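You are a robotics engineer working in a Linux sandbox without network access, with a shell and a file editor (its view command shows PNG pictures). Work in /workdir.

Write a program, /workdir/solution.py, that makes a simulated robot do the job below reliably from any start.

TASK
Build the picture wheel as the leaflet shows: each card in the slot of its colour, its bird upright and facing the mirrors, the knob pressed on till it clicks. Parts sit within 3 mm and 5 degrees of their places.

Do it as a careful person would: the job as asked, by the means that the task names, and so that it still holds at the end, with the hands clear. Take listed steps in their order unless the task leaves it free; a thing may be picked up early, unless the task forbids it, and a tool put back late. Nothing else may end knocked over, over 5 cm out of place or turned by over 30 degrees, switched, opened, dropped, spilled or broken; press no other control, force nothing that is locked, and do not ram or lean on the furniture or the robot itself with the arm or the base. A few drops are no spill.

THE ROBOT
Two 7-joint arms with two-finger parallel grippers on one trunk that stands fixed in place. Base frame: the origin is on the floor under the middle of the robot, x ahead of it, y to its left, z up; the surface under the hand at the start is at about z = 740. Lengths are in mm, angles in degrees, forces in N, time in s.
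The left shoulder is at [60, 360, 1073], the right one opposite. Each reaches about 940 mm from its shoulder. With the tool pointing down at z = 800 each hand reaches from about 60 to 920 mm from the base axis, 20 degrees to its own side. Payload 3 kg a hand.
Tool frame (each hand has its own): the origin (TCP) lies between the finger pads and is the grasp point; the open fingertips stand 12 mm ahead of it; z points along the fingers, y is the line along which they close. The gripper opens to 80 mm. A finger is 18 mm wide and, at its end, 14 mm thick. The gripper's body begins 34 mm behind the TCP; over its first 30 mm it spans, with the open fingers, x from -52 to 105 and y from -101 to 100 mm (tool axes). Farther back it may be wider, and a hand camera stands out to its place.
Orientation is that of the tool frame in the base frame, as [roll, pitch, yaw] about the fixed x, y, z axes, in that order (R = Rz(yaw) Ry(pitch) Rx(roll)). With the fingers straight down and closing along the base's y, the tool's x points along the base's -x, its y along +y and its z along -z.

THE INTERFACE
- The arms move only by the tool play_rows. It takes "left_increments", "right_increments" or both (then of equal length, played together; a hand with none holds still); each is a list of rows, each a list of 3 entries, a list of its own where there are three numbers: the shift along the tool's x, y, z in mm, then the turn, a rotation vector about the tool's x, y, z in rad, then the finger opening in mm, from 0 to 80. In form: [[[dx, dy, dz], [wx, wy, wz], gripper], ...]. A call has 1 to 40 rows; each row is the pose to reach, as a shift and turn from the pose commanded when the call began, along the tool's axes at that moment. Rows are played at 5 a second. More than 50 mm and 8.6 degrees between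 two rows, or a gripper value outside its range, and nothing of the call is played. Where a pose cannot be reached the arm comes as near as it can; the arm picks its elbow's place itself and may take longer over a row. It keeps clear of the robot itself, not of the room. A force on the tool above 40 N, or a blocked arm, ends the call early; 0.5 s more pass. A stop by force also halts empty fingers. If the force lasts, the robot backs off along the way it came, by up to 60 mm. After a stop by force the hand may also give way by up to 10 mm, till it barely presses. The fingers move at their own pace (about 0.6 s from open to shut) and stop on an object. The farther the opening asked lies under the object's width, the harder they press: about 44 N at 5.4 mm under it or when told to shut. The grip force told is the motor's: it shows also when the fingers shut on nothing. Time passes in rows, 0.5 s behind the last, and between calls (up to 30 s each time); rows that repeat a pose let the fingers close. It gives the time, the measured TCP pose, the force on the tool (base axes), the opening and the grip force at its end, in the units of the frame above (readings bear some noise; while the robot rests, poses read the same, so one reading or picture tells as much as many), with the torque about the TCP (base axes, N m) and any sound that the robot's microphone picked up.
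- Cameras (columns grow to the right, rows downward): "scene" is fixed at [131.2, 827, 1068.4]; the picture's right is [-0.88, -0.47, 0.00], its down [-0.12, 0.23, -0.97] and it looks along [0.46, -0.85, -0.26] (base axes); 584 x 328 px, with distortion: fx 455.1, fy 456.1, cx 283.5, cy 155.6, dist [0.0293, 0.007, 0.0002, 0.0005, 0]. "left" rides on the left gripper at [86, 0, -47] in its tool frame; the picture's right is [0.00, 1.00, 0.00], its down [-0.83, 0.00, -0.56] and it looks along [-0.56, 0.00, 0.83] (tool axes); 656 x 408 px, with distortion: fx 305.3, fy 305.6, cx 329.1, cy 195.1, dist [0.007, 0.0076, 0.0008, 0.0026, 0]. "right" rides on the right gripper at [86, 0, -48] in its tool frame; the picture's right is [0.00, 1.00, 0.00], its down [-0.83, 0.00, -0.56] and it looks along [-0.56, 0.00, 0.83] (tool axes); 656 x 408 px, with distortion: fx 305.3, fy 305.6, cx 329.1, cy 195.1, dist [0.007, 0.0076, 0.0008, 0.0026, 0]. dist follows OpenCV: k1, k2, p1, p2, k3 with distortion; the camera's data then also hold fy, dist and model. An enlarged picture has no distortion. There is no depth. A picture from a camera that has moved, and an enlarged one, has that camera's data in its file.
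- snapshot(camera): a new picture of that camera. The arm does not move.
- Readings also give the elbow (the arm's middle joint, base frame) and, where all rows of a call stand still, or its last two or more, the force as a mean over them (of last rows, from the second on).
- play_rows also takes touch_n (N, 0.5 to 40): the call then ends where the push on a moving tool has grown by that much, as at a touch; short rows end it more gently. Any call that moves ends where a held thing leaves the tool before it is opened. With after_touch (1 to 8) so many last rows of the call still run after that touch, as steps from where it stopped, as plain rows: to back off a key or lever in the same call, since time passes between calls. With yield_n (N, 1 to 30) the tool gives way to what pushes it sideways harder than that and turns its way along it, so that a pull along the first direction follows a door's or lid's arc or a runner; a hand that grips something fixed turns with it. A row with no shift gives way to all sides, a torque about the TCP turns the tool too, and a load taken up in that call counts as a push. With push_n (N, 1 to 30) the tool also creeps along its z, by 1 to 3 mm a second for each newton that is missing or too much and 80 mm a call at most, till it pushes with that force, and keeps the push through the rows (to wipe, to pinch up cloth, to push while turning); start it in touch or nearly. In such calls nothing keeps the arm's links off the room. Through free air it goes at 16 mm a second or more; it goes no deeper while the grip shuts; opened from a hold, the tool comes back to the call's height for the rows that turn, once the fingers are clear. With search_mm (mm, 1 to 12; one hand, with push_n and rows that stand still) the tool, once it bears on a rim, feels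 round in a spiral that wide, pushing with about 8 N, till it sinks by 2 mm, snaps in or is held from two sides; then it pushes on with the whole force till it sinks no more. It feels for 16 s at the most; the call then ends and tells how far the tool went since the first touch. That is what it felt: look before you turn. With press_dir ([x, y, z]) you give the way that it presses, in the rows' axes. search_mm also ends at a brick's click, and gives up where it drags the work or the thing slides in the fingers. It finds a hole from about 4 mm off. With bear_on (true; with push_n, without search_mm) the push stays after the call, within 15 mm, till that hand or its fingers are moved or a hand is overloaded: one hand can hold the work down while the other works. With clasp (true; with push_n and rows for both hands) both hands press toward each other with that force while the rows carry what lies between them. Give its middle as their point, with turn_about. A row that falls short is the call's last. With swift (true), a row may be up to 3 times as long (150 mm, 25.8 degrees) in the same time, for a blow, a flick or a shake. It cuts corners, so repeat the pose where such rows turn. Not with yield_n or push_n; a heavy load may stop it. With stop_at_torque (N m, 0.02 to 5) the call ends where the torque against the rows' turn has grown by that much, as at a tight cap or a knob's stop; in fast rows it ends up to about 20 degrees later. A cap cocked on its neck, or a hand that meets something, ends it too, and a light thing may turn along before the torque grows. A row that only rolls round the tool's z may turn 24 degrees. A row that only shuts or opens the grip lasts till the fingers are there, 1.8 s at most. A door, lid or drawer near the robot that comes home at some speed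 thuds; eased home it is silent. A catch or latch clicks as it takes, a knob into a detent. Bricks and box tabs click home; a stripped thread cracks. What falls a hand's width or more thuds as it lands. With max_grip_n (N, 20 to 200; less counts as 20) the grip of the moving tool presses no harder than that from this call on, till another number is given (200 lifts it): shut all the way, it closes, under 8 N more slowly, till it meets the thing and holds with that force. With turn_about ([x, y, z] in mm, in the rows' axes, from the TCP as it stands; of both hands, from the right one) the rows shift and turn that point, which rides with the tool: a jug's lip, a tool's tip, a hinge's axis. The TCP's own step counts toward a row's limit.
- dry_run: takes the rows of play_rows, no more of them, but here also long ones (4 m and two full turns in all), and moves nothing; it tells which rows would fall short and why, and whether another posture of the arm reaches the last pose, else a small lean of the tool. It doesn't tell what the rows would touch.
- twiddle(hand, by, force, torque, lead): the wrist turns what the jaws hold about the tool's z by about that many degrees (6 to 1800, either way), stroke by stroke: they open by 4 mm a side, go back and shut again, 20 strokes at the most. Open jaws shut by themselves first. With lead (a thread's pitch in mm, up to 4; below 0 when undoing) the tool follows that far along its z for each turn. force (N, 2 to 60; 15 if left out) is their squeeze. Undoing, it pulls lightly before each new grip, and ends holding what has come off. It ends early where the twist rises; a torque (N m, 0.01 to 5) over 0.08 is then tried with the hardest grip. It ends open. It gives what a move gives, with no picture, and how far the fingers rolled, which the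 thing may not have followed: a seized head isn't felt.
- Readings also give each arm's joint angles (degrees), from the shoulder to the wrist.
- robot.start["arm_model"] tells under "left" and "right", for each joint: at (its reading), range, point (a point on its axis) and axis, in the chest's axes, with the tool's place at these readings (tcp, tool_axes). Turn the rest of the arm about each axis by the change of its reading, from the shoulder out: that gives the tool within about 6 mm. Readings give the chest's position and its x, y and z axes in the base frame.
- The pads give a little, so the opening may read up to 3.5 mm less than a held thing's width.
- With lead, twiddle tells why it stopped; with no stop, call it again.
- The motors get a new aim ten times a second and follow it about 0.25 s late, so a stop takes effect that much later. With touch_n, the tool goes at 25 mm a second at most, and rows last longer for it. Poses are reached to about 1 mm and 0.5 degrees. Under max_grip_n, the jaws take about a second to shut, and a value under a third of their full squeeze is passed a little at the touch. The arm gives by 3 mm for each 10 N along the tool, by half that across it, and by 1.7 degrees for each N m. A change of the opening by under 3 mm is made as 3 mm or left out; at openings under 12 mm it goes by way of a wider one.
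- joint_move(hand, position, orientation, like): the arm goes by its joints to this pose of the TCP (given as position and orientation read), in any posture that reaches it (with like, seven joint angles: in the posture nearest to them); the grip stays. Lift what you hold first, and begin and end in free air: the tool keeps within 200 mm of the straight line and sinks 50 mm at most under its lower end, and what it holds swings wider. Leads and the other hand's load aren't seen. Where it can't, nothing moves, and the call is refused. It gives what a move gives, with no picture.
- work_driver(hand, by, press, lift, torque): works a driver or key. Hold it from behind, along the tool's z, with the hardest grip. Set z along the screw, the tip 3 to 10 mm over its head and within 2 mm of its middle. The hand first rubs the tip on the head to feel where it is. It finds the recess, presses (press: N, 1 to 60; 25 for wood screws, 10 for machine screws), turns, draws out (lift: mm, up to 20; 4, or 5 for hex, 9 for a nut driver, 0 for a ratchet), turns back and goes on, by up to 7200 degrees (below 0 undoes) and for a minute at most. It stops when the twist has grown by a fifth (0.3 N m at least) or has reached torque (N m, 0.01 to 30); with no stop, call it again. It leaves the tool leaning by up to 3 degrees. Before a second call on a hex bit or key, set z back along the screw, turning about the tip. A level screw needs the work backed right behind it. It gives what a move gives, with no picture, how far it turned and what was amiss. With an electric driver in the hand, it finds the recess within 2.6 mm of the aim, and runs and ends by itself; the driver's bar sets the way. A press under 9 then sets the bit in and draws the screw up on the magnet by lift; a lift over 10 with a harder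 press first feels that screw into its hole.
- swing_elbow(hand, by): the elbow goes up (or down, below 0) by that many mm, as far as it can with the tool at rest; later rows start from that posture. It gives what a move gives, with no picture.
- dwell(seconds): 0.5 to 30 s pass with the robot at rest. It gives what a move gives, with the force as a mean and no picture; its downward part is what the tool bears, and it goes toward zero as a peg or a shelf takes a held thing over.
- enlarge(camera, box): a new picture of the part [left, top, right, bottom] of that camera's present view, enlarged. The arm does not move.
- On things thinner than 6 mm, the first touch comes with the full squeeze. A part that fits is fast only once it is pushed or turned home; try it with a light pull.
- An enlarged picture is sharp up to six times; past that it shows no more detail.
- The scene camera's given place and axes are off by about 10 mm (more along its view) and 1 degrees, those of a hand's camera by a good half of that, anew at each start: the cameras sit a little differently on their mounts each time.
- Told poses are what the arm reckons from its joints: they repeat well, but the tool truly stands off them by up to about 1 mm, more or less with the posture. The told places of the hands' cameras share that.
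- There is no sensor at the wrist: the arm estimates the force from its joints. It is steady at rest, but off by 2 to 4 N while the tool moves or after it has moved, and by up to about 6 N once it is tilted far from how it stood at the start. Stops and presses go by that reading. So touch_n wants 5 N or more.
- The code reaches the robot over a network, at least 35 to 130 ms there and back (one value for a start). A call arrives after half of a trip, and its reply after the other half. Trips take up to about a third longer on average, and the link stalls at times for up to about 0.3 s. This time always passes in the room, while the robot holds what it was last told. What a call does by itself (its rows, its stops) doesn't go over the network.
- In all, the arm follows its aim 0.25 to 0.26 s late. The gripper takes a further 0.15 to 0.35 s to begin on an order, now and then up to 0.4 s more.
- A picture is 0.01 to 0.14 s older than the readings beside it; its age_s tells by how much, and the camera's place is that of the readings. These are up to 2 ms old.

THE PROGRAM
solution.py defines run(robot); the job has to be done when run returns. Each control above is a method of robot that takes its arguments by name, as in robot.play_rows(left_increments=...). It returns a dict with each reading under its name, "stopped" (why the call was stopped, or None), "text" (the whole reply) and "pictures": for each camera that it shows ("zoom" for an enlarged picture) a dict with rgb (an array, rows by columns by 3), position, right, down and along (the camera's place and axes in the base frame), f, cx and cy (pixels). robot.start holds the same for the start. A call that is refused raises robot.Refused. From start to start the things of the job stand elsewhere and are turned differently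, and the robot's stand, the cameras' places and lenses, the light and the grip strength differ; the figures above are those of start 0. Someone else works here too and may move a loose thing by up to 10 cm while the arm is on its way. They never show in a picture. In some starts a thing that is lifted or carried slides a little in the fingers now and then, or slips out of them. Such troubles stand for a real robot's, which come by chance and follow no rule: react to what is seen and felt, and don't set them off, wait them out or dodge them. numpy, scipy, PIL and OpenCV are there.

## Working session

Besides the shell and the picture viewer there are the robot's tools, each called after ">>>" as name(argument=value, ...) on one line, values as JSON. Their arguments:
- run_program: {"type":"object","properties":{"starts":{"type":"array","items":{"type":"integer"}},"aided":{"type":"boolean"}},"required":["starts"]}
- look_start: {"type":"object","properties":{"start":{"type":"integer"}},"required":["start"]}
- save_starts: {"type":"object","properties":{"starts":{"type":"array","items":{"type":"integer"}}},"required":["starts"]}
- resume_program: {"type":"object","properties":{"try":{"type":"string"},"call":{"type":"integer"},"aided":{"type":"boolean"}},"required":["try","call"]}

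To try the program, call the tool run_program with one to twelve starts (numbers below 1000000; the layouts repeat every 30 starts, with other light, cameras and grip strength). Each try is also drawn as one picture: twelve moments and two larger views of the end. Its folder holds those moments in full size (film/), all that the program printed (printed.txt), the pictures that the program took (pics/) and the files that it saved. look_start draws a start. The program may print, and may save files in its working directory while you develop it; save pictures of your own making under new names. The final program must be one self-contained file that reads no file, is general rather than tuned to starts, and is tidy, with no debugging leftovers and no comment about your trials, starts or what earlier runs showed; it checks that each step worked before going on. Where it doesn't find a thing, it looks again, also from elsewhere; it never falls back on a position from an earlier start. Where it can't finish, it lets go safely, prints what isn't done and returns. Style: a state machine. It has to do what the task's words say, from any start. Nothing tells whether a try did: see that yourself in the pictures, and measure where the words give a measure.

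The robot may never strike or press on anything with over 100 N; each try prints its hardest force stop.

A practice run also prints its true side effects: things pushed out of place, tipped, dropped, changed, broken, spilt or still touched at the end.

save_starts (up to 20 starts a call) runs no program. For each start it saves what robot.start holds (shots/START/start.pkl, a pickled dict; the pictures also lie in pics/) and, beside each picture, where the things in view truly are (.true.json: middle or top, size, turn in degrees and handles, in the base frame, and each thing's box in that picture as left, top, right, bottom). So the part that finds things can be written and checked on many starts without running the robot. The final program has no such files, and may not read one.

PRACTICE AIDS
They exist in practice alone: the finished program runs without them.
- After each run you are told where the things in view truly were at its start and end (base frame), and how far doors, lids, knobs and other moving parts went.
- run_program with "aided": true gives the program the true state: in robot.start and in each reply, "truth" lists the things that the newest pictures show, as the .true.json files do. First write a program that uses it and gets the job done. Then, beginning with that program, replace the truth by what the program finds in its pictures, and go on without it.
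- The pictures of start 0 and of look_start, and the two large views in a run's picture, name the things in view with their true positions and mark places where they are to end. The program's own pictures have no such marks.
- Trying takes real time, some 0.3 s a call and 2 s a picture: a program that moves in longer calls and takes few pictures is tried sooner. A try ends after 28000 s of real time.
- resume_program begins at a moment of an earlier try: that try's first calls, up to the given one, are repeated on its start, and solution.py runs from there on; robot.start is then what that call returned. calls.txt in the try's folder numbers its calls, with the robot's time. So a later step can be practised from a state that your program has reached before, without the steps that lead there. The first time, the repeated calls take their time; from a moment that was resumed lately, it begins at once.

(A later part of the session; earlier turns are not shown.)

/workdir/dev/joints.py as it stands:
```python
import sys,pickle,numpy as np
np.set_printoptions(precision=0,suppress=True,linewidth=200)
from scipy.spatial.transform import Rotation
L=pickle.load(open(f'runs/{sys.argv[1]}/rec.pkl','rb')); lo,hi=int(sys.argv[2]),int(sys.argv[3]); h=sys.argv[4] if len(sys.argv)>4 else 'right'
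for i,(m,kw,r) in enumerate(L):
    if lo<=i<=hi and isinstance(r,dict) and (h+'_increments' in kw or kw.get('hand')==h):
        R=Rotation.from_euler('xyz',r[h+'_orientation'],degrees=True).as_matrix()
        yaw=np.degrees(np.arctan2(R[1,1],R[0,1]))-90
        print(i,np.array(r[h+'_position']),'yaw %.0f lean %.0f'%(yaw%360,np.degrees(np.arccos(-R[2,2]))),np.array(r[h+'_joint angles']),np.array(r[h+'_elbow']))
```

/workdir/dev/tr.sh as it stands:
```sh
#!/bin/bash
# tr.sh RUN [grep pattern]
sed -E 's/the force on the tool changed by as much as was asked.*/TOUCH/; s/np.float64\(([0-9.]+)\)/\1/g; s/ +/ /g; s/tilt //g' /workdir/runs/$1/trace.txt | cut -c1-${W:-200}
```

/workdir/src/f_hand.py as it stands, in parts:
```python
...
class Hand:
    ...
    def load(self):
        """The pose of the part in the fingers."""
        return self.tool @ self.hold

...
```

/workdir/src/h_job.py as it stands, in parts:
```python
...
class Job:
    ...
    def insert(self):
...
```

```bash
cd /workdir && cat > tmp/chk.py <<'E'
import sys,pickle,numpy as np
sys.path.insert(0,'dev'); import replay
for s in (0,3,4,8,14,19,26,27):
    run=f'runs/015_start{s}'; S=pickle.load(open(run+'/snaps.pkl','rb')); L=pickle.load(open(run+'/rec.pkl','rb'))
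    T={}
    for e in L[:110]:
        if isinstance(e[2],dict):
            for t in e[2].get('truth') or []: T.setdefault(t['name'],t)
    d=[x for x in S if x[1]=='grasp' and x[2]['job']['name']=='drum'][0][2]
    lf=d['leaflet']; t=T.get('picture wheel leaflet')
    P=None if lf is None else (lf[0][[0,1]]@lf[1][:3,:3].T+lf[1][:3,3])[:,:2].round()
    err={n:round(float(np.linalg.norm(a[:2,3]-T[n+' bird card']['centre'][:2]))) for n,a in d['scene']['at'].items() if n+' bird card' in T}
    print(s,'leaflet',None if P is None else P.tolist(),t and (t['centre'],t['yaw'],t['size']),'cards',len(err),{k:v for k,v in err.items() if v>6},[n for n in('knob',) if n not in d['scene']['at']])
E
python tmp/chk.py; python dev/joints.py 015_start19 166 178
```

```text
0 leaflet [[828.0, -507.0], [828.0, 266.0]] ([920.0, 41.0, 873.0], -91.0, [420.0, 193.0, 265.0]) cards 8 {} ['knob']
3 leaflet [[755.0, -114.0], [823.0, 313.0]] ([884.0, 89.0, 873.0], -99.0, [420.0, 193.0, 265.0]) cards 8 {} []
4 leaflet [[702.0, -42.0], [770.0, 388.0]] ([830.0, 159.0, 873.0], -100.0, [420.0, 193.0, 265.0]) cards 8 {} []
8 leaflet [[846.0, -538.0], [878.0, 383.0]] ([968.0, 166.0, 873.0], -92.0, [420.0, 193.0, 265.0]) cards 8 {} []
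14 leaflet [[948.0, -627.0], [948.0, 584.0]] ([1056.0, 63.0, 873.0], -104.0, [420.0, 193.0, 265.0]) cards 8 {'purple': 20} []
19 leaflet [[828.0, -539.0], [958.0, 128.0]] ([1037.0, 10.0, 873.0], -101.0, [420.0, 193.0, 265.0]) cards 7 {'orange': 151, 'blue': 7} []
26 leaflet [[707.0, -67.0], [782.0, 358.0]] ([841.0, 136.0, 873.0], -100.0, [420.0, 193.0, 265.0]) cards 8 {} []
27 leaflet [[756.0, -237.0], [756.0, 209.0]] ([852.0, -15.0, 873.0], -90.0, [420.0, 193.0, 265.0]) cards 8 {} ['knob']
166 [666. -60. 953.] yaw 112 lean 5 [ 15.  29.  12.  96.  -1.  55. -86.] [ 273. -285. 1309.]
169 [ 426. -251.  920.] yaw 355 lean 3 [ 15. -12.   1. 157.   2.  38.  19.] [  75. -354. 1399.]
171 [ 442. -283.  920.] yaw 55 lean 3 [ 18. -11.  -6. 156.  -5.  37. -39.] [  84. -362. 1399.]
173 [ 374. -255. 1074.] yaw 360 lean 12 [ 16. -32.   1. 147.   4.  76.  15.] [ -33. -385. 1385.]
175 [ 303. -231.  953.] yaw 143 lean 5 [ 62. -52. -41. 174. -44.  57. -82.] [  11. -570. 1318.]
176 [ 296. -229.  937.] yaw 160 lean 4 [ 77. -66. -60. 174. -62.  69. -87.] [  70. -642. 1238.]
177 [ 296. -229.  937.] yaw 160 lean 4 [ 77. -66. -60. 174. -62.  69. -87.] [  69. -641. 1239.]
178 [ 296. -229.  937.] yaw 160 lean 4 [ 77. -66. -60. 174. -62.  69. -87.] [  69. -641. 1239.]
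```

```bash
cd /workdir && for r in runs/012_* runs/015_*; do echo -n "$r: "; W=300 dev/tr.sh $(basename $r) | awk '/^\[/{st=$2} /load moved/{if ($3>2.0) printf "%s %s %s%s%s%s%s; ", st, $3,$5,$6,$7,$8,$10}'; echo; done 2>/dev/null | cut -c1-260; W=170 dev/tr.sh 015_start4 | grep "twisted\|at seat drum"; W=200 dev/tr.sh 015_start3 | grep -B4 -A3 "pushed" | head -24
```

```text
runs/012_start0: 
runs/012_start18: 
runs/012_start2: 
runs/012_start4: platter] 2.5 [-0.9-1.24.4]leanREL; drum] 2.3 [-1.31.347.3]leanREL; yellow] 3.7 [-0.90.453.5]leanREL; teal] 2.2 [-0.90.48.]0.1; 
runs/015_start0: platter] 6.5 [-0.5-0.231.4]leanREL; drum] 2.1 [-1.41.147.1]leanREL; blue] 3.4 [-0.20.353.4]leanREL; 
runs/015_start14: 
runs/015_start19: platter] 3.3 [-0.5-0.225.2]leanREL; drum] 2.8 [-2.1.547.2]leanREL; red] 2.6 [-1.6-0.148.]0.3; 
runs/015_start26: 
runs/015_start27: drum] 2.5 [-1.61.547.2]leanREL; 
runs/015_start3: drum] 2.1 [-0.70.647.8]leanREL; pink] 2.5 [-0.80.152.4]leanREL; 
runs/015_start4: bearing] 3.2 [0.1-0.711.6]1.7; drum] 2.4 [-1.21.47.9]leanREL; red] 2.1 [-0.20.49.7]leanREL; teal] 4.7 [-0.8-0.154.6]leanREL; pink] 3.2 [-2.20.352.3]leanREL; 
runs/015_start8: platter] 2.2 [-0.90.323.8]leanREL; pink] 2.7 [-0.60.852.6]leanREL; 
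 at seat drum q 0.81 off [0.8 1. 1.2] lean 0.7 yaw -0.5 ERR [ 0.5 0.8 -0.4] 1/0 dyaw -0.9
 twisted drum 184.1
 at seat drum q 0.69 off [-0.5 -0.5 1. ] lean 0.5 yaw 2.3 ERR [ 0. -0.2 -0.9] 0/0 dyaw 0.1
 twisted drum -2.3
 at seat drum q 0.67 off [-0.5 -0.2 0.9] lean 0.4 yaw -3.8 ERR [ 0.3 -0.1 -0.9] 0/0 dyaw 0.4
 twisted drum 3.8
 at seat drum q 0.67 off [-0.5 -0.2 1. ] lean 0.6 yaw 0.1 ERR [ 0.4 0.7 -0.8] 1/0 dyaw -0.2
 #637 right [486.9, 89.5, 869.1] F [1.8, -1.4, 1.5] w 22.9 stopped in row 5 (right hand): TOUCH
 lower left 1.3 F [1.8, -1.4, 1.5]
[press knob] #639 t=1040
 lower left 0.3 F [-0.4, -2.3, -0.1]
 pushed [487.1, 90.2, 884.7] [-2.0, -2.7, 14.4] False
 #645 right [486.9, 90.5, 884.2] F [-4.5, -5.8, 23.7] w 0.0 heard: snap
 pushed [486.9, 90.5, 884.2] [-4.5, -5.8, 23.7] True
[check knob] #646 t=1052
 elbow right [93.5, 32.1, -51.7, 109.7, 31.1, 53.5, 28.2] -> [49.0, 21.1, -2.5, 111.2, 1.0, 47.9, 47.5]
 at seat knob q 0.88 off [0.2 0.2 0.1] lean 0.3 yaw 0.0 ERR [-0.7 -0.3 0.1] 0/0 
```

```bash
cd /workdir && wc -l src/* dev/* && cat src/a_head.py src/b_models.py src/c_parts.py
```

```text
    88 src/a_head.py
    73 src/b_models.py
    75 src/c_parts.py
   251 src/d_fit.py
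   154 src/e_find.py
   189 src/f_hand.py
   112 src/g_scene.py
   578 src/h_job.py
    40 dev/base.py
    18 dev/build.py
    38 dev/cols.py
    81 dev/dims.py
    44 dev/dims2.py
    23 dev/errs.py
    36 dev/ex1.py
    52 dev/ex2.py
    34 dev/ex3.py
    34 dev/ex4.py
    23 dev/fk.py
    13 dev/hd.py
   106 dev/hooks.py
     9 dev/joints.py
     1 dev/knob.sh
    12 dev/layouts.py
     9 dev/mont.py
    81 dev/replay.py
    25 dev/sum.py
    22 dev/t_find.py
     3 dev/tr.sh
    10 dev/truth.py
  2234 total
"""Builds the picture wheel: bearing, platter, mirror drum, eight bird cards and the knob.

Every part is found by its colour and then measured by fitting its outline to enlarged pictures of
the hand cameras, which calibrate themselves on the foot. The left hand threads on bearing and
platter, the right hand the rest, and whichever hand is free watches from the side. A state machine
takes the leaflet's steps in order and checks each in new pictures before it goes on.
Lengths are in mm and angles in degrees; a pose is a 4 x 4 matrix in the base frame.
"""
import contextlib

import cv2
import numpy as np
from scipy.spatial import ConvexHull
from scipy.spatial.transform import Rotation

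# ---------------------------------------------------------------- geometry

X, Y, Z = np.eye(3)


def unit(v):
    return np.asarray(v, float) / max(np.linalg.norm(v), 1e-9)


def turn(axis, degrees):
    return Rotation.from_rotvec(unit(axis) * np.radians(degrees)).as_matrix()


def pose(place=(0, 0, 0), axes=np.eye(3)):
    matrix = np.eye(4)
    matrix[:3, :3], matrix[:3, 3] = axes, place
    return matrix


def inverse(matrix):
    return np.linalg.inv(matrix)


def carry(matrix, points):
    return np.asarray(points, float) @ matrix[:3, :3].T + matrix[:3, 3]


def shifted(matrix, by):
    return pose(matrix[:3, 3] + by, matrix[:3, :3])


def gap(a, b):
    """Distance between the origins of two poses."""
    return float(np.linalg.norm(a[:3, 3] - b[:3, 3]))


def twist(a, b):
    """Angle between the axes of two poses."""
    return float(np.degrees(Rotation.from_matrix(a[:3, :3].T @ b[:3, :3]).magnitude()))


def angle(a, b):
    return float(np.degrees(np.arccos(np.clip(unit(a) @ unit(b), -1, 1))))


def bearing_of(v):
    return float(np.degrees(np.arctan2(v[1], v[0])))


def toward(degrees):
    return turn(Z, degrees) @ X


def wrap(degrees, period=360.0):
    return (degrees + period / 2) % period - period / 2


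def align(a, b):
    """The smallest rotation that takes direction a to direction b."""
    axis = np.cross(a, b)
    if np.linalg.norm(axis) < 1e-9:
        axis = np.cross(a, X if abs(unit(a)[0]) < 0.9 else Y)
    return turn(axis, angle(a, b))


def tool_axes(yaw, pitch=0.0):
    """Fingers down with the camera facing yaw; a positive pitch swings the fingers that way."""
    return turn(Z, yaw) @ turn(Y, -pitch) @ np.diag([-1.0, 1.0, -1.0])


def yaw_of(matrix):
    return bearing_of(matrix[:3, 1]) - 90


# ---------------------------------------------------------------- what the parts look like

COLOURS = ("red", "orange", "yellow", "green", "teal", "blue", "purple", "pink")
HUES = dict(zip(COLOURS, ((1, 11), (23, 10), (47, 11), (115, 28), (181, 22), (223, 20), (276, 20), (330, 18))))


def logs(rgb):
    return np.log(np.asarray(rgb, np.float32) + 8)


def hue_and_strength(rgb):
    rgb = np.asarray(rgb, np.float32)
    red, green, blue = rgb[..., 0], rgb[..., 1], rgb[..., 2]
    hue = cv2.cvtColor(rgb.reshape(-1, 1, 3), cv2.COLOR_RGB2HSV)[:, 0, 0].reshape(red.shape)
    high, low = np.maximum(np.maximum(red, green), blue), np.minimum(np.minimum(red, green), blue)
    return hue, (high - low) / (high + 12)


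def cue(name, rgb):
    """A measure that is about 1 higher on the named kind of surface than round it."""
    if name in HUES:
        hue, strength = hue_and_strength(rgb)
        middle, width = HUES[name]
        weak = {"pink": 0.12, "orange": 0.55, "yellow": 0.55, "red": 0.45}.get(name, 0.3)
        return np.clip((strength - weak) / 0.18, 0, 1) * np.clip(1.6 - np.abs(wrap(hue - middle)) / width, 0, 1)
    if name in ("vivid", "pale"):
        return hue_and_strength(rgb)[1] * (4.0 if name == "vivid" else -6.0)
    log = logs(rgb)
    red, green, blue = log[..., 0], log[..., 1], log[..., 2]
    if name == "dark":
        return -(red + green + blue) * 0.8
    if name == "brass":
        return (green - blue) * 2.5
    return (red - green) * (3.5 if name == "wood" else 2.0)


class Shape:
    """A convex solid, or a one-sided flat patch, and the cue that marks its outline."""

    def __init__(self, points, mark=None, facing=None):
        self.points, self.mark, self.facing, self.cloud = np.asarray(points, float), mark, facing, None
        self.planes = None if facing is not None else np.unique(ConvexHull(self.points).equations.round(5), axis=0)
        self.centre = self.points.mean(axis=0)
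        self.radius = np.linalg.norm(self.points - self.centre, axis=1).max()

    def moved(self, to, marked=True):
        facing = None if self.facing is None else to[:3, :3] @ self.facing
        return Shape(carry(to, self.points), self.mark if marked else None, facing)


def ring(radius, z, sides=48):
    steps = (np.arange(sides) + 0.5) * 2 * np.pi / sides
    return np.column_stack([radius * np.cos(steps), radius * np.sin(steps), np.full(sides, z)])


def lathe(*profile, sides=48):
    return np.vstack([ring(radius, z, sides) for radius, z in profile])


def octagon(*profile):
    return lathe(*[(half / np.cos(np.pi / 8), z) for half, z in profile], sides=8)


def box(xs, ys, zs):
    return np.array([(x, y, z) for x in xs for y in ys for z in zs], float)


def sphere(radius, count=300):
    z = 1 - (2 * np.arange(count) + 1) / count
    around = np.arange(count) * np.pi * (3 - np.sqrt(5))
    return radius * np.column_stack([np.sqrt(1 - z * z) * np.cos(around), np.sqrt(1 - z * z) * np.sin(around), z])


# Each part's z is its axis. Bearing and knob have their origin in the middle, the others at the foot.
# A card's x points out of its picture, the knob's hole opens toward -z, and the red slot lies at +x.
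TIP_HEIGHT, SLOT_RADIUS, DISC, SLOT_DEPTH, CARD_HEIGHT = 119.0, 70.0, 6.0, 9.0, 52.0
SEAT = {"bearing": 35.0, "platter": 40.0, "drum": 46.0, "knob": 121.0}
UNDERSIDE = {"bearing": 5.0, "knob": 11.0}
BOARD = 8.0

TIP = Shape(lathe((3, 109), (3, 118), (2, TIP_HEIGHT), sides=24), "any")
SPINDLE = [Shape(lathe((4, 30), (4, 109), sides=24), "any"), TIP]
SLOTS = [pose(axes=turn(Z, -45 * k)) @ pose((SLOT_RADIUS, 0, DISC), turn(Z, 180)) for k in range(8)]
SLOT_BLOCK = box((-6.8, 6.8), (-23.5, 23.5), (0, SLOT_DEPTH))
HOLDER = Shape(box((-5.5, 5.5), (-23.5, 23.5), (0, SLOT_DEPTH)))
MODELS = {
    "foot": [Shape(lathe((59.8, 0), (60, 1), (60, 8), (55, 11.8)), "wood"), Shape(lathe((17, 12), (17, 30)))] + SPINDLE,
    "bearing": [Shape(lathe((13.4, -5), (14, -4.4), (14, 4.4), (13.4, 5)), "brass"),
                Shape(ring(5.4, 5, 32), "any", Z), Shape(ring(5.4, -5, 32), "any", -Z)],
    "platter": [Shape(lathe((85, 0), (85, 5), (84, DISC)), "dark"), Shape(octagon((15, DISC), (15, 28)))]
               + [Shape(carry(slot, SLOT_BLOCK), "vivid") for slot in SLOTS],
    "drum": [Shape(octagon((33.3, 2.5), (33.3, 46.5))), Shape(octagon((34.0, 47), (33.3, 50.5)), "dark"),
             Shape(lathe((12.9, 50.5), (12.9, 61.3), (12.2, 62)), "brass"), Shape(octagon((33.3, 0.2), (33.3, 2.3)), "any")],
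    "knob": [Shape(sphere(12.03), "ball")],
}
for _colour in COLOURS:
    MODELS[_colour] = [Shape(box((-1.5, 1.5), (-19.9, 19.9), (0.05, CARD_HEIGHT - 0.05)), _colour),
                       Shape(box((1.6,), (-17.15, 17.15), (12.9, 49.05)), "pale", X)]
MIDDLE = {"foot": 59.0, "bearing": 0.0, "platter": 10.0, "drum": 45.0, "knob": 0.0, **dict.fromkeys(COLOURS, 28.0)}
EXTENT = {"foot": 75.0, "bearing": 24.0, "platter": 92.0, "drum": 52.0, "knob": 21.0, **dict.fromkeys(COLOURS, 38.0)}

PALM = [Shape(box((-23, 23), (-102, 102), (-34, -100))), Shape(box((-53, -28), (-22, 22), (-44, -90))),
        Shape(box((66, 106), (-17, 17), (-29, -68))), Shape(box((20, 75), (-10, 10), (-46, -85))),
        Shape(lathe((52, -95), (60, -260), sides=8))]


def fingers(opening):
    inner = opening / 2
    pad = box((-9.5, 9.5), (inner - 0.3, inner + 14), (-9, 12))
    shank = np.vstack([box((-10.5, 10.5), (inner + 6, inner + 16), (-9,)), box((-12, 12), (inner + 6, inner + 32), (-34,))])
    return [Shape(points * (1, side, 1)) for side in (1, -1) for points in (pad, shank)]


def middle_of(name, at):
    return carry(at, Z * MIDDLE[name])


def lowest(shapes, at):
    return min(carry(at, shape.points)[:, 2].min() for shape in shapes)


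def cloud(shapes, at):
    """Points a few millimetres apart on the edges and faces of solid shapes."""
    parts = []
    for shape in shapes:
        if shape.planes is not None:
            if shape.cloud is None:
                corners = shape.points[ConvexHull(shape.points).simplices]
                steps = int(np.clip(np.ptp(shape.points, axis=0).max() / 4, 2, 60))
                mixes = np.array([(i, j, steps - i - j) for i in range(steps + 1) for j in range(steps + 1 - i)]) / steps
                points = np.vstack([shape.points, (mixes @ corners).reshape(-1, 3)])
                cell = max(3.0, np.ptp(shape.points, axis=0).max() / 35)
                shape.cloud = points[np.unique(np.round(points / cell), axis=0, return_index=True)[1]]
            parts.append(shape.cloud)
    return carry(at, np.vstack(parts))


def clearance(shapes, at, points):
    """Roughly how far these solids, at a pose, stay from a cloud of points."""
    local = carry(inverse(at), points)
    least = 50.0
    for shape in shapes:
        near = local[np.all((local > shape.points.min(axis=0) - 50) & (local < shape.points.max(axis=0) + 50), axis=1)]
        if len(near) and shape.planes is not None:
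            least = min(least, (near @ shape.planes[:, :3].T + shape.planes[:, 3]).max(axis=1).min())
    return least
```

```bash
cd /workdir && cat src/f_hand.py
```

```text
# ---------------------------------------------------------------- moving a hand

WRIST = 150.0


class Trouble(Exception):
    """A step did not go as it should."""


class Hand:
    """One arm with its gripper and camera. All hands share one list, whose item is the last reading."""

    def __init__(self, robot, name, readings):
        self.robot, self.name, self.readings = robot, name, readings
        self.side = 1 if name == "left" else -1
        self.shoulder = np.add(robot.start["chest position"], robot.start["arm_model"][name]["point"][0])
        picture = robot.start["pictures"][name]
        self.mount = Mount(picture, np.array(self.read("position")))
        self.lens = self.tool[:3, :3].T @ camera_axes(picture)
        self.f, self.middle = picture["f"], np.array([picture["cx"], picture["cy"]])
        self.size = np.array(picture["rgb"].shape[1::-1])
        self.opening = 80.0
        self.part, self.hold, self.hold_width = None, None, 0.0
        self.clicked = False

    def read(self, key):
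        return self.readings[0][f"{self.name}_{key}"]

    @property
    def tool(self):
        axes = Rotation.from_euler("xyz", self.read("orientation"), degrees=True).as_matrix()
        return pose(self.read("position") + self.mount.offset, axes)

    @property
    def width(self):
        return self.read("grip_width")

    @property
    def eye(self):
        """The camera's pose in the tool frame."""
        return pose(self.lens @ self.mount.place, self.lens @ self.mount.axes)

    @property
    def load(self):
        """The pose of the part in the fingers."""
        return self.tool @ self.hold

    def shapes(self):
        """Gripper and load, in the tool frame."""
        held = [shape.moved(self.hold, False) for shape in MODELS[self.part]] if self.part else []
        return fingers(max(self.width, self.opening)) + PALM + held

    def body(self):
        return Body(fingers(self.width) + PALM, self.tool)

    def heading(self, at):
        return bearing_of(at[:3, 3] - self.shoulder)

    def roll(self, at):
        """How far a pose turns the last joint from the middle of its range."""
        return wrap(yaw_of(at) - self.heading(at) + 45 * self.side)

    def swing(self, start, end):
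        """The change of yaw between two poses, the way round that the wrist allows."""
        return self.roll(end) - self.roll(start) + self.heading(end) - self.heading(start)

    def strain(self, at):
        """By how many millimetres and degrees a pose lies outside what the arm does with ease."""
        arm = carry(at, -Z * 207) - self.shoulder
        length = np.linalg.norm(arm - 88 * unit(arm - at[:3, 2] * (arm @ at[:3, 2])))
        return max(0, 290 - length, length - 706) + max(0, abs(self.roll(at)) - WRIST)

    def play(self, rows, **options):
        try:
            reply = self.robot.play_rows(**{f"{self.name}_increments": rows}, **options)
        except self.robot.Refused as refusal:
            raise Trouble(f"a move was refused: {refusal}") from refusal
        self.readings[0] = reply
        self.clicked |= any(sound in str(reply.get("heard")) for sound in ("snap", "click"))
        if self.part and self.opening == 0 and self.width < 0.5 * self.hold_width:
            part, self.part = self.part, None
            raise Trouble(f"the {part} slipped out of the fingers")
        return reply["stopped"]

    def between(self, start, end, shares):
        """Poses on the way from start to end."""
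        swing = self.swing(start, end)
        rest = Rotation.from_matrix(start[:3, :3].T @ turn(Z, -swing) @ end[:3, :3]).as_rotvec()
        return [pose(start[:3, 3] + share * (end[:3, 3] - start[:3, 3]),
                     turn(Z, share * swing) @ start[:3, :3] @ Rotation.from_rotvec(share * rest).as_matrix())
                for share in shares]

    def move(self, *targets, step=40.0, rest=0, **options):
        """Goes through the poses in straight lines, step mm a row; tells why it stopped, if it did."""
        path, last = [], self.tool
        for target in targets:
            swing = self.swing(last, target)
            bend = twist(pose(axes=turn(Z, swing)) @ last, target)
            count = int(np.ceil(max(gap(last, target) / step, (abs(swing) + bend) / 8.0, 1e-3)))
            path += self.between(last, target, np.arange(1, count + 1) / count)
            last = target
        path += [last] * rest
        origin = self.tool
        while path:
            rows = []
            while path and len(rows) < 40 and (not rows or abs(self.swing(origin, path[0])) < 150):
                last = path.pop(0)
                change = inverse(origin) @ last
                rows.append([change[:3, 3].tolist(), Rotation.from_matrix(change[:3, :3]).as_rotvec().tolist(), self.opening])
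            stopped = self.play(rows, **options)
            if stopped:
                return stopped
            origin = last
        return None

    def reach(self, *targets, within=5.0):
        """Like move, through free air: the last pose has to be reached."""
        for _ in range(2):
            stopped = self.move(*targets)
            if gap(self.tool, targets[-1]) < within and twist(self.tool, targets[-1]) < 0.6 * within:
                return
            if stopped:
                break
            targets = targets[-1:]
        raise Trouble(f"the {self.name} hand did not get where it should")

    def elbow_astray(self):
        joints = self.read("joint angles")
        return max(abs(joints[2]), abs(joints[4]) - 80) > (70 if self.part else 30)

    def raise_elbow(self):
        """Brings the arm back to its plain posture, the elbow on top, from which it creeps away as it works."""
        like = [-self.side * self.heading(self.tool), 20, 0, 120, 0, 50, self.side * self.roll(self.tool) - 45]
        with contextlib.suppress(self.robot.Refused):
            self.readings[0] = self.robot.joint_move(hand=self.name, position=self.read("position"),
                                                     orientation=self.read("orientation"), like=like)

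    def settle(self, target, within=0.45):
        """Takes out most of what is left between the tool and a pose."""
        for _ in range(4):
            if gap(self.tool, target) < within and twist(self.tool, target) < 0.5:
                return
            far = gap(self.tool, target) > 2 or twist(self.tool, target) > 2
            self.move(self.between(self.tool, target, [1.0 if far else 0.7])[0], step=12)

    def lower(self, target, touch=8.0, step=4.0):
        """Goes slowly to a pose till something is met; tells how far above the pose that left it."""
        for _ in range(2):
            before = np.array(self.read("wrist_force"))
            stopped = self.move(target, step=step, touch_n=touch)
            left = self.tool[2, 3] - target[2, 3]
            if not stopped or left < 1.5 or np.linalg.norm(self.read("wrist_force") - before) > 0.5 * touch:
                break
        return left

    def stay(self, rows, **options):
        self.play([[[0.0] * 3, [0.0] * 3, self.opening]] * rows, **options)

    def feel_in(self, force):
        """Feels round for the hole that the load bears on, and pushes it down till it sinks no more."""
        self.stay(2, push_n=force, search_mm=3, press_dir=(self.tool[:3, :3].T @ -Z).tolist())

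    def grip(self, opening, force=None):
        self.opening = float(opening)
        self.stay(2, **({"max_grip_n": force} if force else {}))

    def release(self, opening):
        self.part = None
        self.grip(min(opening, 80.0))

    def vantage(self, point, distance, yaw, pitch):
        """The tool's pose from which the camera looks straight at a point."""
        axes = tool_axes(yaw, pitch)
        return pose(point - axes @ (self.eye[:3, 3] + distance * self.eye[:3, 2]), axes)

    def look(self, point=None, radius=None, hidden=()):
        """A picture that holds a ball of this radius round a point, or else the whole view."""
        half, middle = self.size / 2, self.size / 2
        if point is not None:
            local = carry(inverse(self.tool @ self.eye), point)
            if local[2] > 20:
                slant = np.linalg.norm(local) / local[2]
                half = half * np.clip(radius * slant * self.f / local[2] / half[1], 1 / 6, 1)
                middle = np.clip(self.middle + self.f * local[:2] / local[2], half, self.size - half)
        corners = np.round(np.concatenate([middle - half, middle + half])).astype(int).tolist()
        picture = self.robot.enlarge(camera=self.name, box=corners)["pictures"]["zoom"]
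        return View(picture, self.read("position"), self.mount, [Body(fingers(self.width), self.tool), *hidden])
```

```bash
cd /workdir && cat src/g_scene.py
```

```text
# ---------------------------------------------------------------- what is known of the table

# For each kind of thing: the height and the radius of its patch of colour, seen from above.
PATCH = {"foot": (8, 58), "platter": (14, 58), "drum": (56, 32), "bearing": (12, 14), "knob": (15, 12),
         **dict.fromkeys(COLOURS, (40, 24))}


class Scene:
    """The poses last measured, and what has been built so far. The foot's yaw is the platter's."""

    def __init__(self):
        self.table, self.leaflet = 740.0, None
        self.at, self.built = {}, []
        self.wheel_shapes = list(MODELS["foot"])

    @staticmethod
    def on_foot(name):
        """A part's place in the frame of the foot."""
        if name in COLOURS:
            return pose(Z * SEAT["platter"]) @ SLOTS[COLOURS.index(name)]
        return pose(Z * SEAT[name])

    def seat(self, name):
        return self.at["foot"] @ self.on_foot(name)

    def set_built(self, names):
        self.built = list(names)
        self.wheel_shapes = MODELS["foot"] + [shape.moved(self.on_foot(name), name == "platter" or shape.mark == "brass")
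                                              for name in self.built for shape in MODELS[name]]

    def wheel(self, slack=0.0):
        """The foot with all that is built on it."""
        at = pose((*self.at["foot"][:2, 3], self.table), turn(Z, bearing_of(self.at["foot"][:3, 0])))
        return Body(self.wheel_shapes, at, (slack, slack, slack / 3, 0.15, 0.15, 2 * slack * ("platter" in self.built)))

    def shapes(self, name):
        return self.wheel_shapes if name == "foot" else MODELS[name] + [HOLDER] * (name in COLOURS)

    def bodies(self, but=None):
        found = [Body(self.shapes(name), at) for name, at in self.at.items() if name != but and name not in self.built]
        return found + [self.leaflet] * (self.leaflet is not None)

    def obstacles(self, but=None):
        return np.vstack([cloud(body.shapes, body.pose) for body in self.bodies(but)] + [np.zeros((1, 3))])

    def lies(self, name, spot):
        """The ways in which a thing may lie near a spot, as bodies to be fitted."""
        if name == "foot":
            height, slack = 0, (12, 12, 3, 0.1, 0.1, 8)
            ways = [turn(Z, yaw) for yaw in ((0, 15, 30) if "platter" in self.built else (0,))]
        elif name == "knob":
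            height, slack, ways = 16, (12, 12, 6, 0, 0, 0), [np.eye(3)]
        elif name == "bearing":
            height, slack = 11, (12, 12, 6, 15, 15, 0)
            ways = [np.eye(3)] + [turn(toward(heading), 35) for heading in range(0, 360, 60)]
        elif name in COLOURS:
            height, slack, ways = BOARD, (15, 15, 0.7, 1, 2, 12), [turn(Z, yaw) for yaw in (172, 188)]
        else:
            tilt = 7 if name == "drum" else 2
            height, slack, ways = 5, (12, 12, 4, tilt, tilt, 10), [turn(Z, yaw) for yaw in (0, 11, 22, 34)]
        return [Body(self.shapes(name), pose((*spot[:2], self.table + height), axes), slack) for axes in ways]

    def recognise(self, views, name, bodies, reach):
        """The best fit of any of these bodies to the views."""
        among = self.bodies(but=name)
        best = max((fit(views, [body], reach, among, rounds=4) for body in bodies), key=lambda body: body.quality)
        fit(views, [best], 1.5, among, loose=0.4, rounds=4)
        if name == "platter" or (name == "foot" and "platter" in self.built):
            lift = self.on_foot("platter") if name == "foot" else pose()
            platter = Body(MODELS["platter"], best.pose @ lift)
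            best.quality *= red_first(views, platter, among + [best]) > 0.3
            best.pose = platter.pose @ inverse(lift)
        return best

    def sightings(self, view, name):
        """What may be the thing in a wide view, the likeliest first."""
        kind = "platter" if name == "foot" and "platter" in self.built else name
        height, radius = PATCH[kind]
        spots = spots_of(view, kind, self.table + height + (SEAT["platter"] if kind != name else 0), radius, 5)
        spots = [spot for spot in spots if unhidden(view.place, spot[None], self.bodies(but=name))[0]]
        found = [self.recognise([view], name, self.lies(name, spot), 16) for spot in spots]
        return sorted((body for body in found if body.quality > 0.3), key=lambda body: -body.quality)

    def seated_fit(self, views, name):
        """The part as the views show it, in its place on the wheel or caught a little above it."""
        built = self.built
        self.set_built([each for each in built if each != name])
        wheel = fit(views, [self.wheel(1.5)], 4, self.bodies(but="foot") + [Body(MODELS[name], self.seat(name))], loose=0.6)
        if wheel.quality > GOOD:
            self.at["foot"] = wheel.pose
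        seat = self.seat(name)
        if name in COLOURS:
            home = [Body(MODELS[name], seat @ pose(axes=turn(Y, lean)), (0.4, 0.8, 0.5, 1, 2, 1)) for lean in (0, -5, 5)]
            high = [Body(MODELS[name], shifted(seat, Z * up), (1.5, 2, 2, 4, 3, 3)) for up in (4, 9)]
        else:
            turns = [turn(Z, yaw) for yaw in {"platter": (0, 15, 30), "drum": (0, 15, 30)}.get(name, (0,))]
            tilt, spin = (0, 0) if name == "knob" else (1.5, 6)
            home = [Body(MODELS[name], seat @ pose(axes=each), (0.7, 0.7, 2, tilt, tilt, spin)) for each in turns]
            high = [Body(MODELS[name], seat @ pose(Z * up, each), (1.5, 1.5, 5, 2 * tilt, 2 * tilt, spin))
                    for up in {"knob": (5, 10), "drum": (11, 22, 50)}.get(name, (15, 30, 45, 60, 75)) for each in turns]
        part = self.recognise(views, name, home, 3)
        if part.quality < 0.7:
            other = self.recognise(views, name, high, 6)
            part = other if other.quality > part.quality + 0.08 else part
        self.set_built(built)
        return part

    def is_seated(self, name, part):
        off = carry(inverse(self.seat(name)), part.place)
        upright = name == "knob" or angle(part.pose[:3, 2], Z) < (8 if name in COLOURS else 4)
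        return part.quality > GOOD and upright and np.hypot(*off[:2]) < 2.5 and off[2] < 2.2
```

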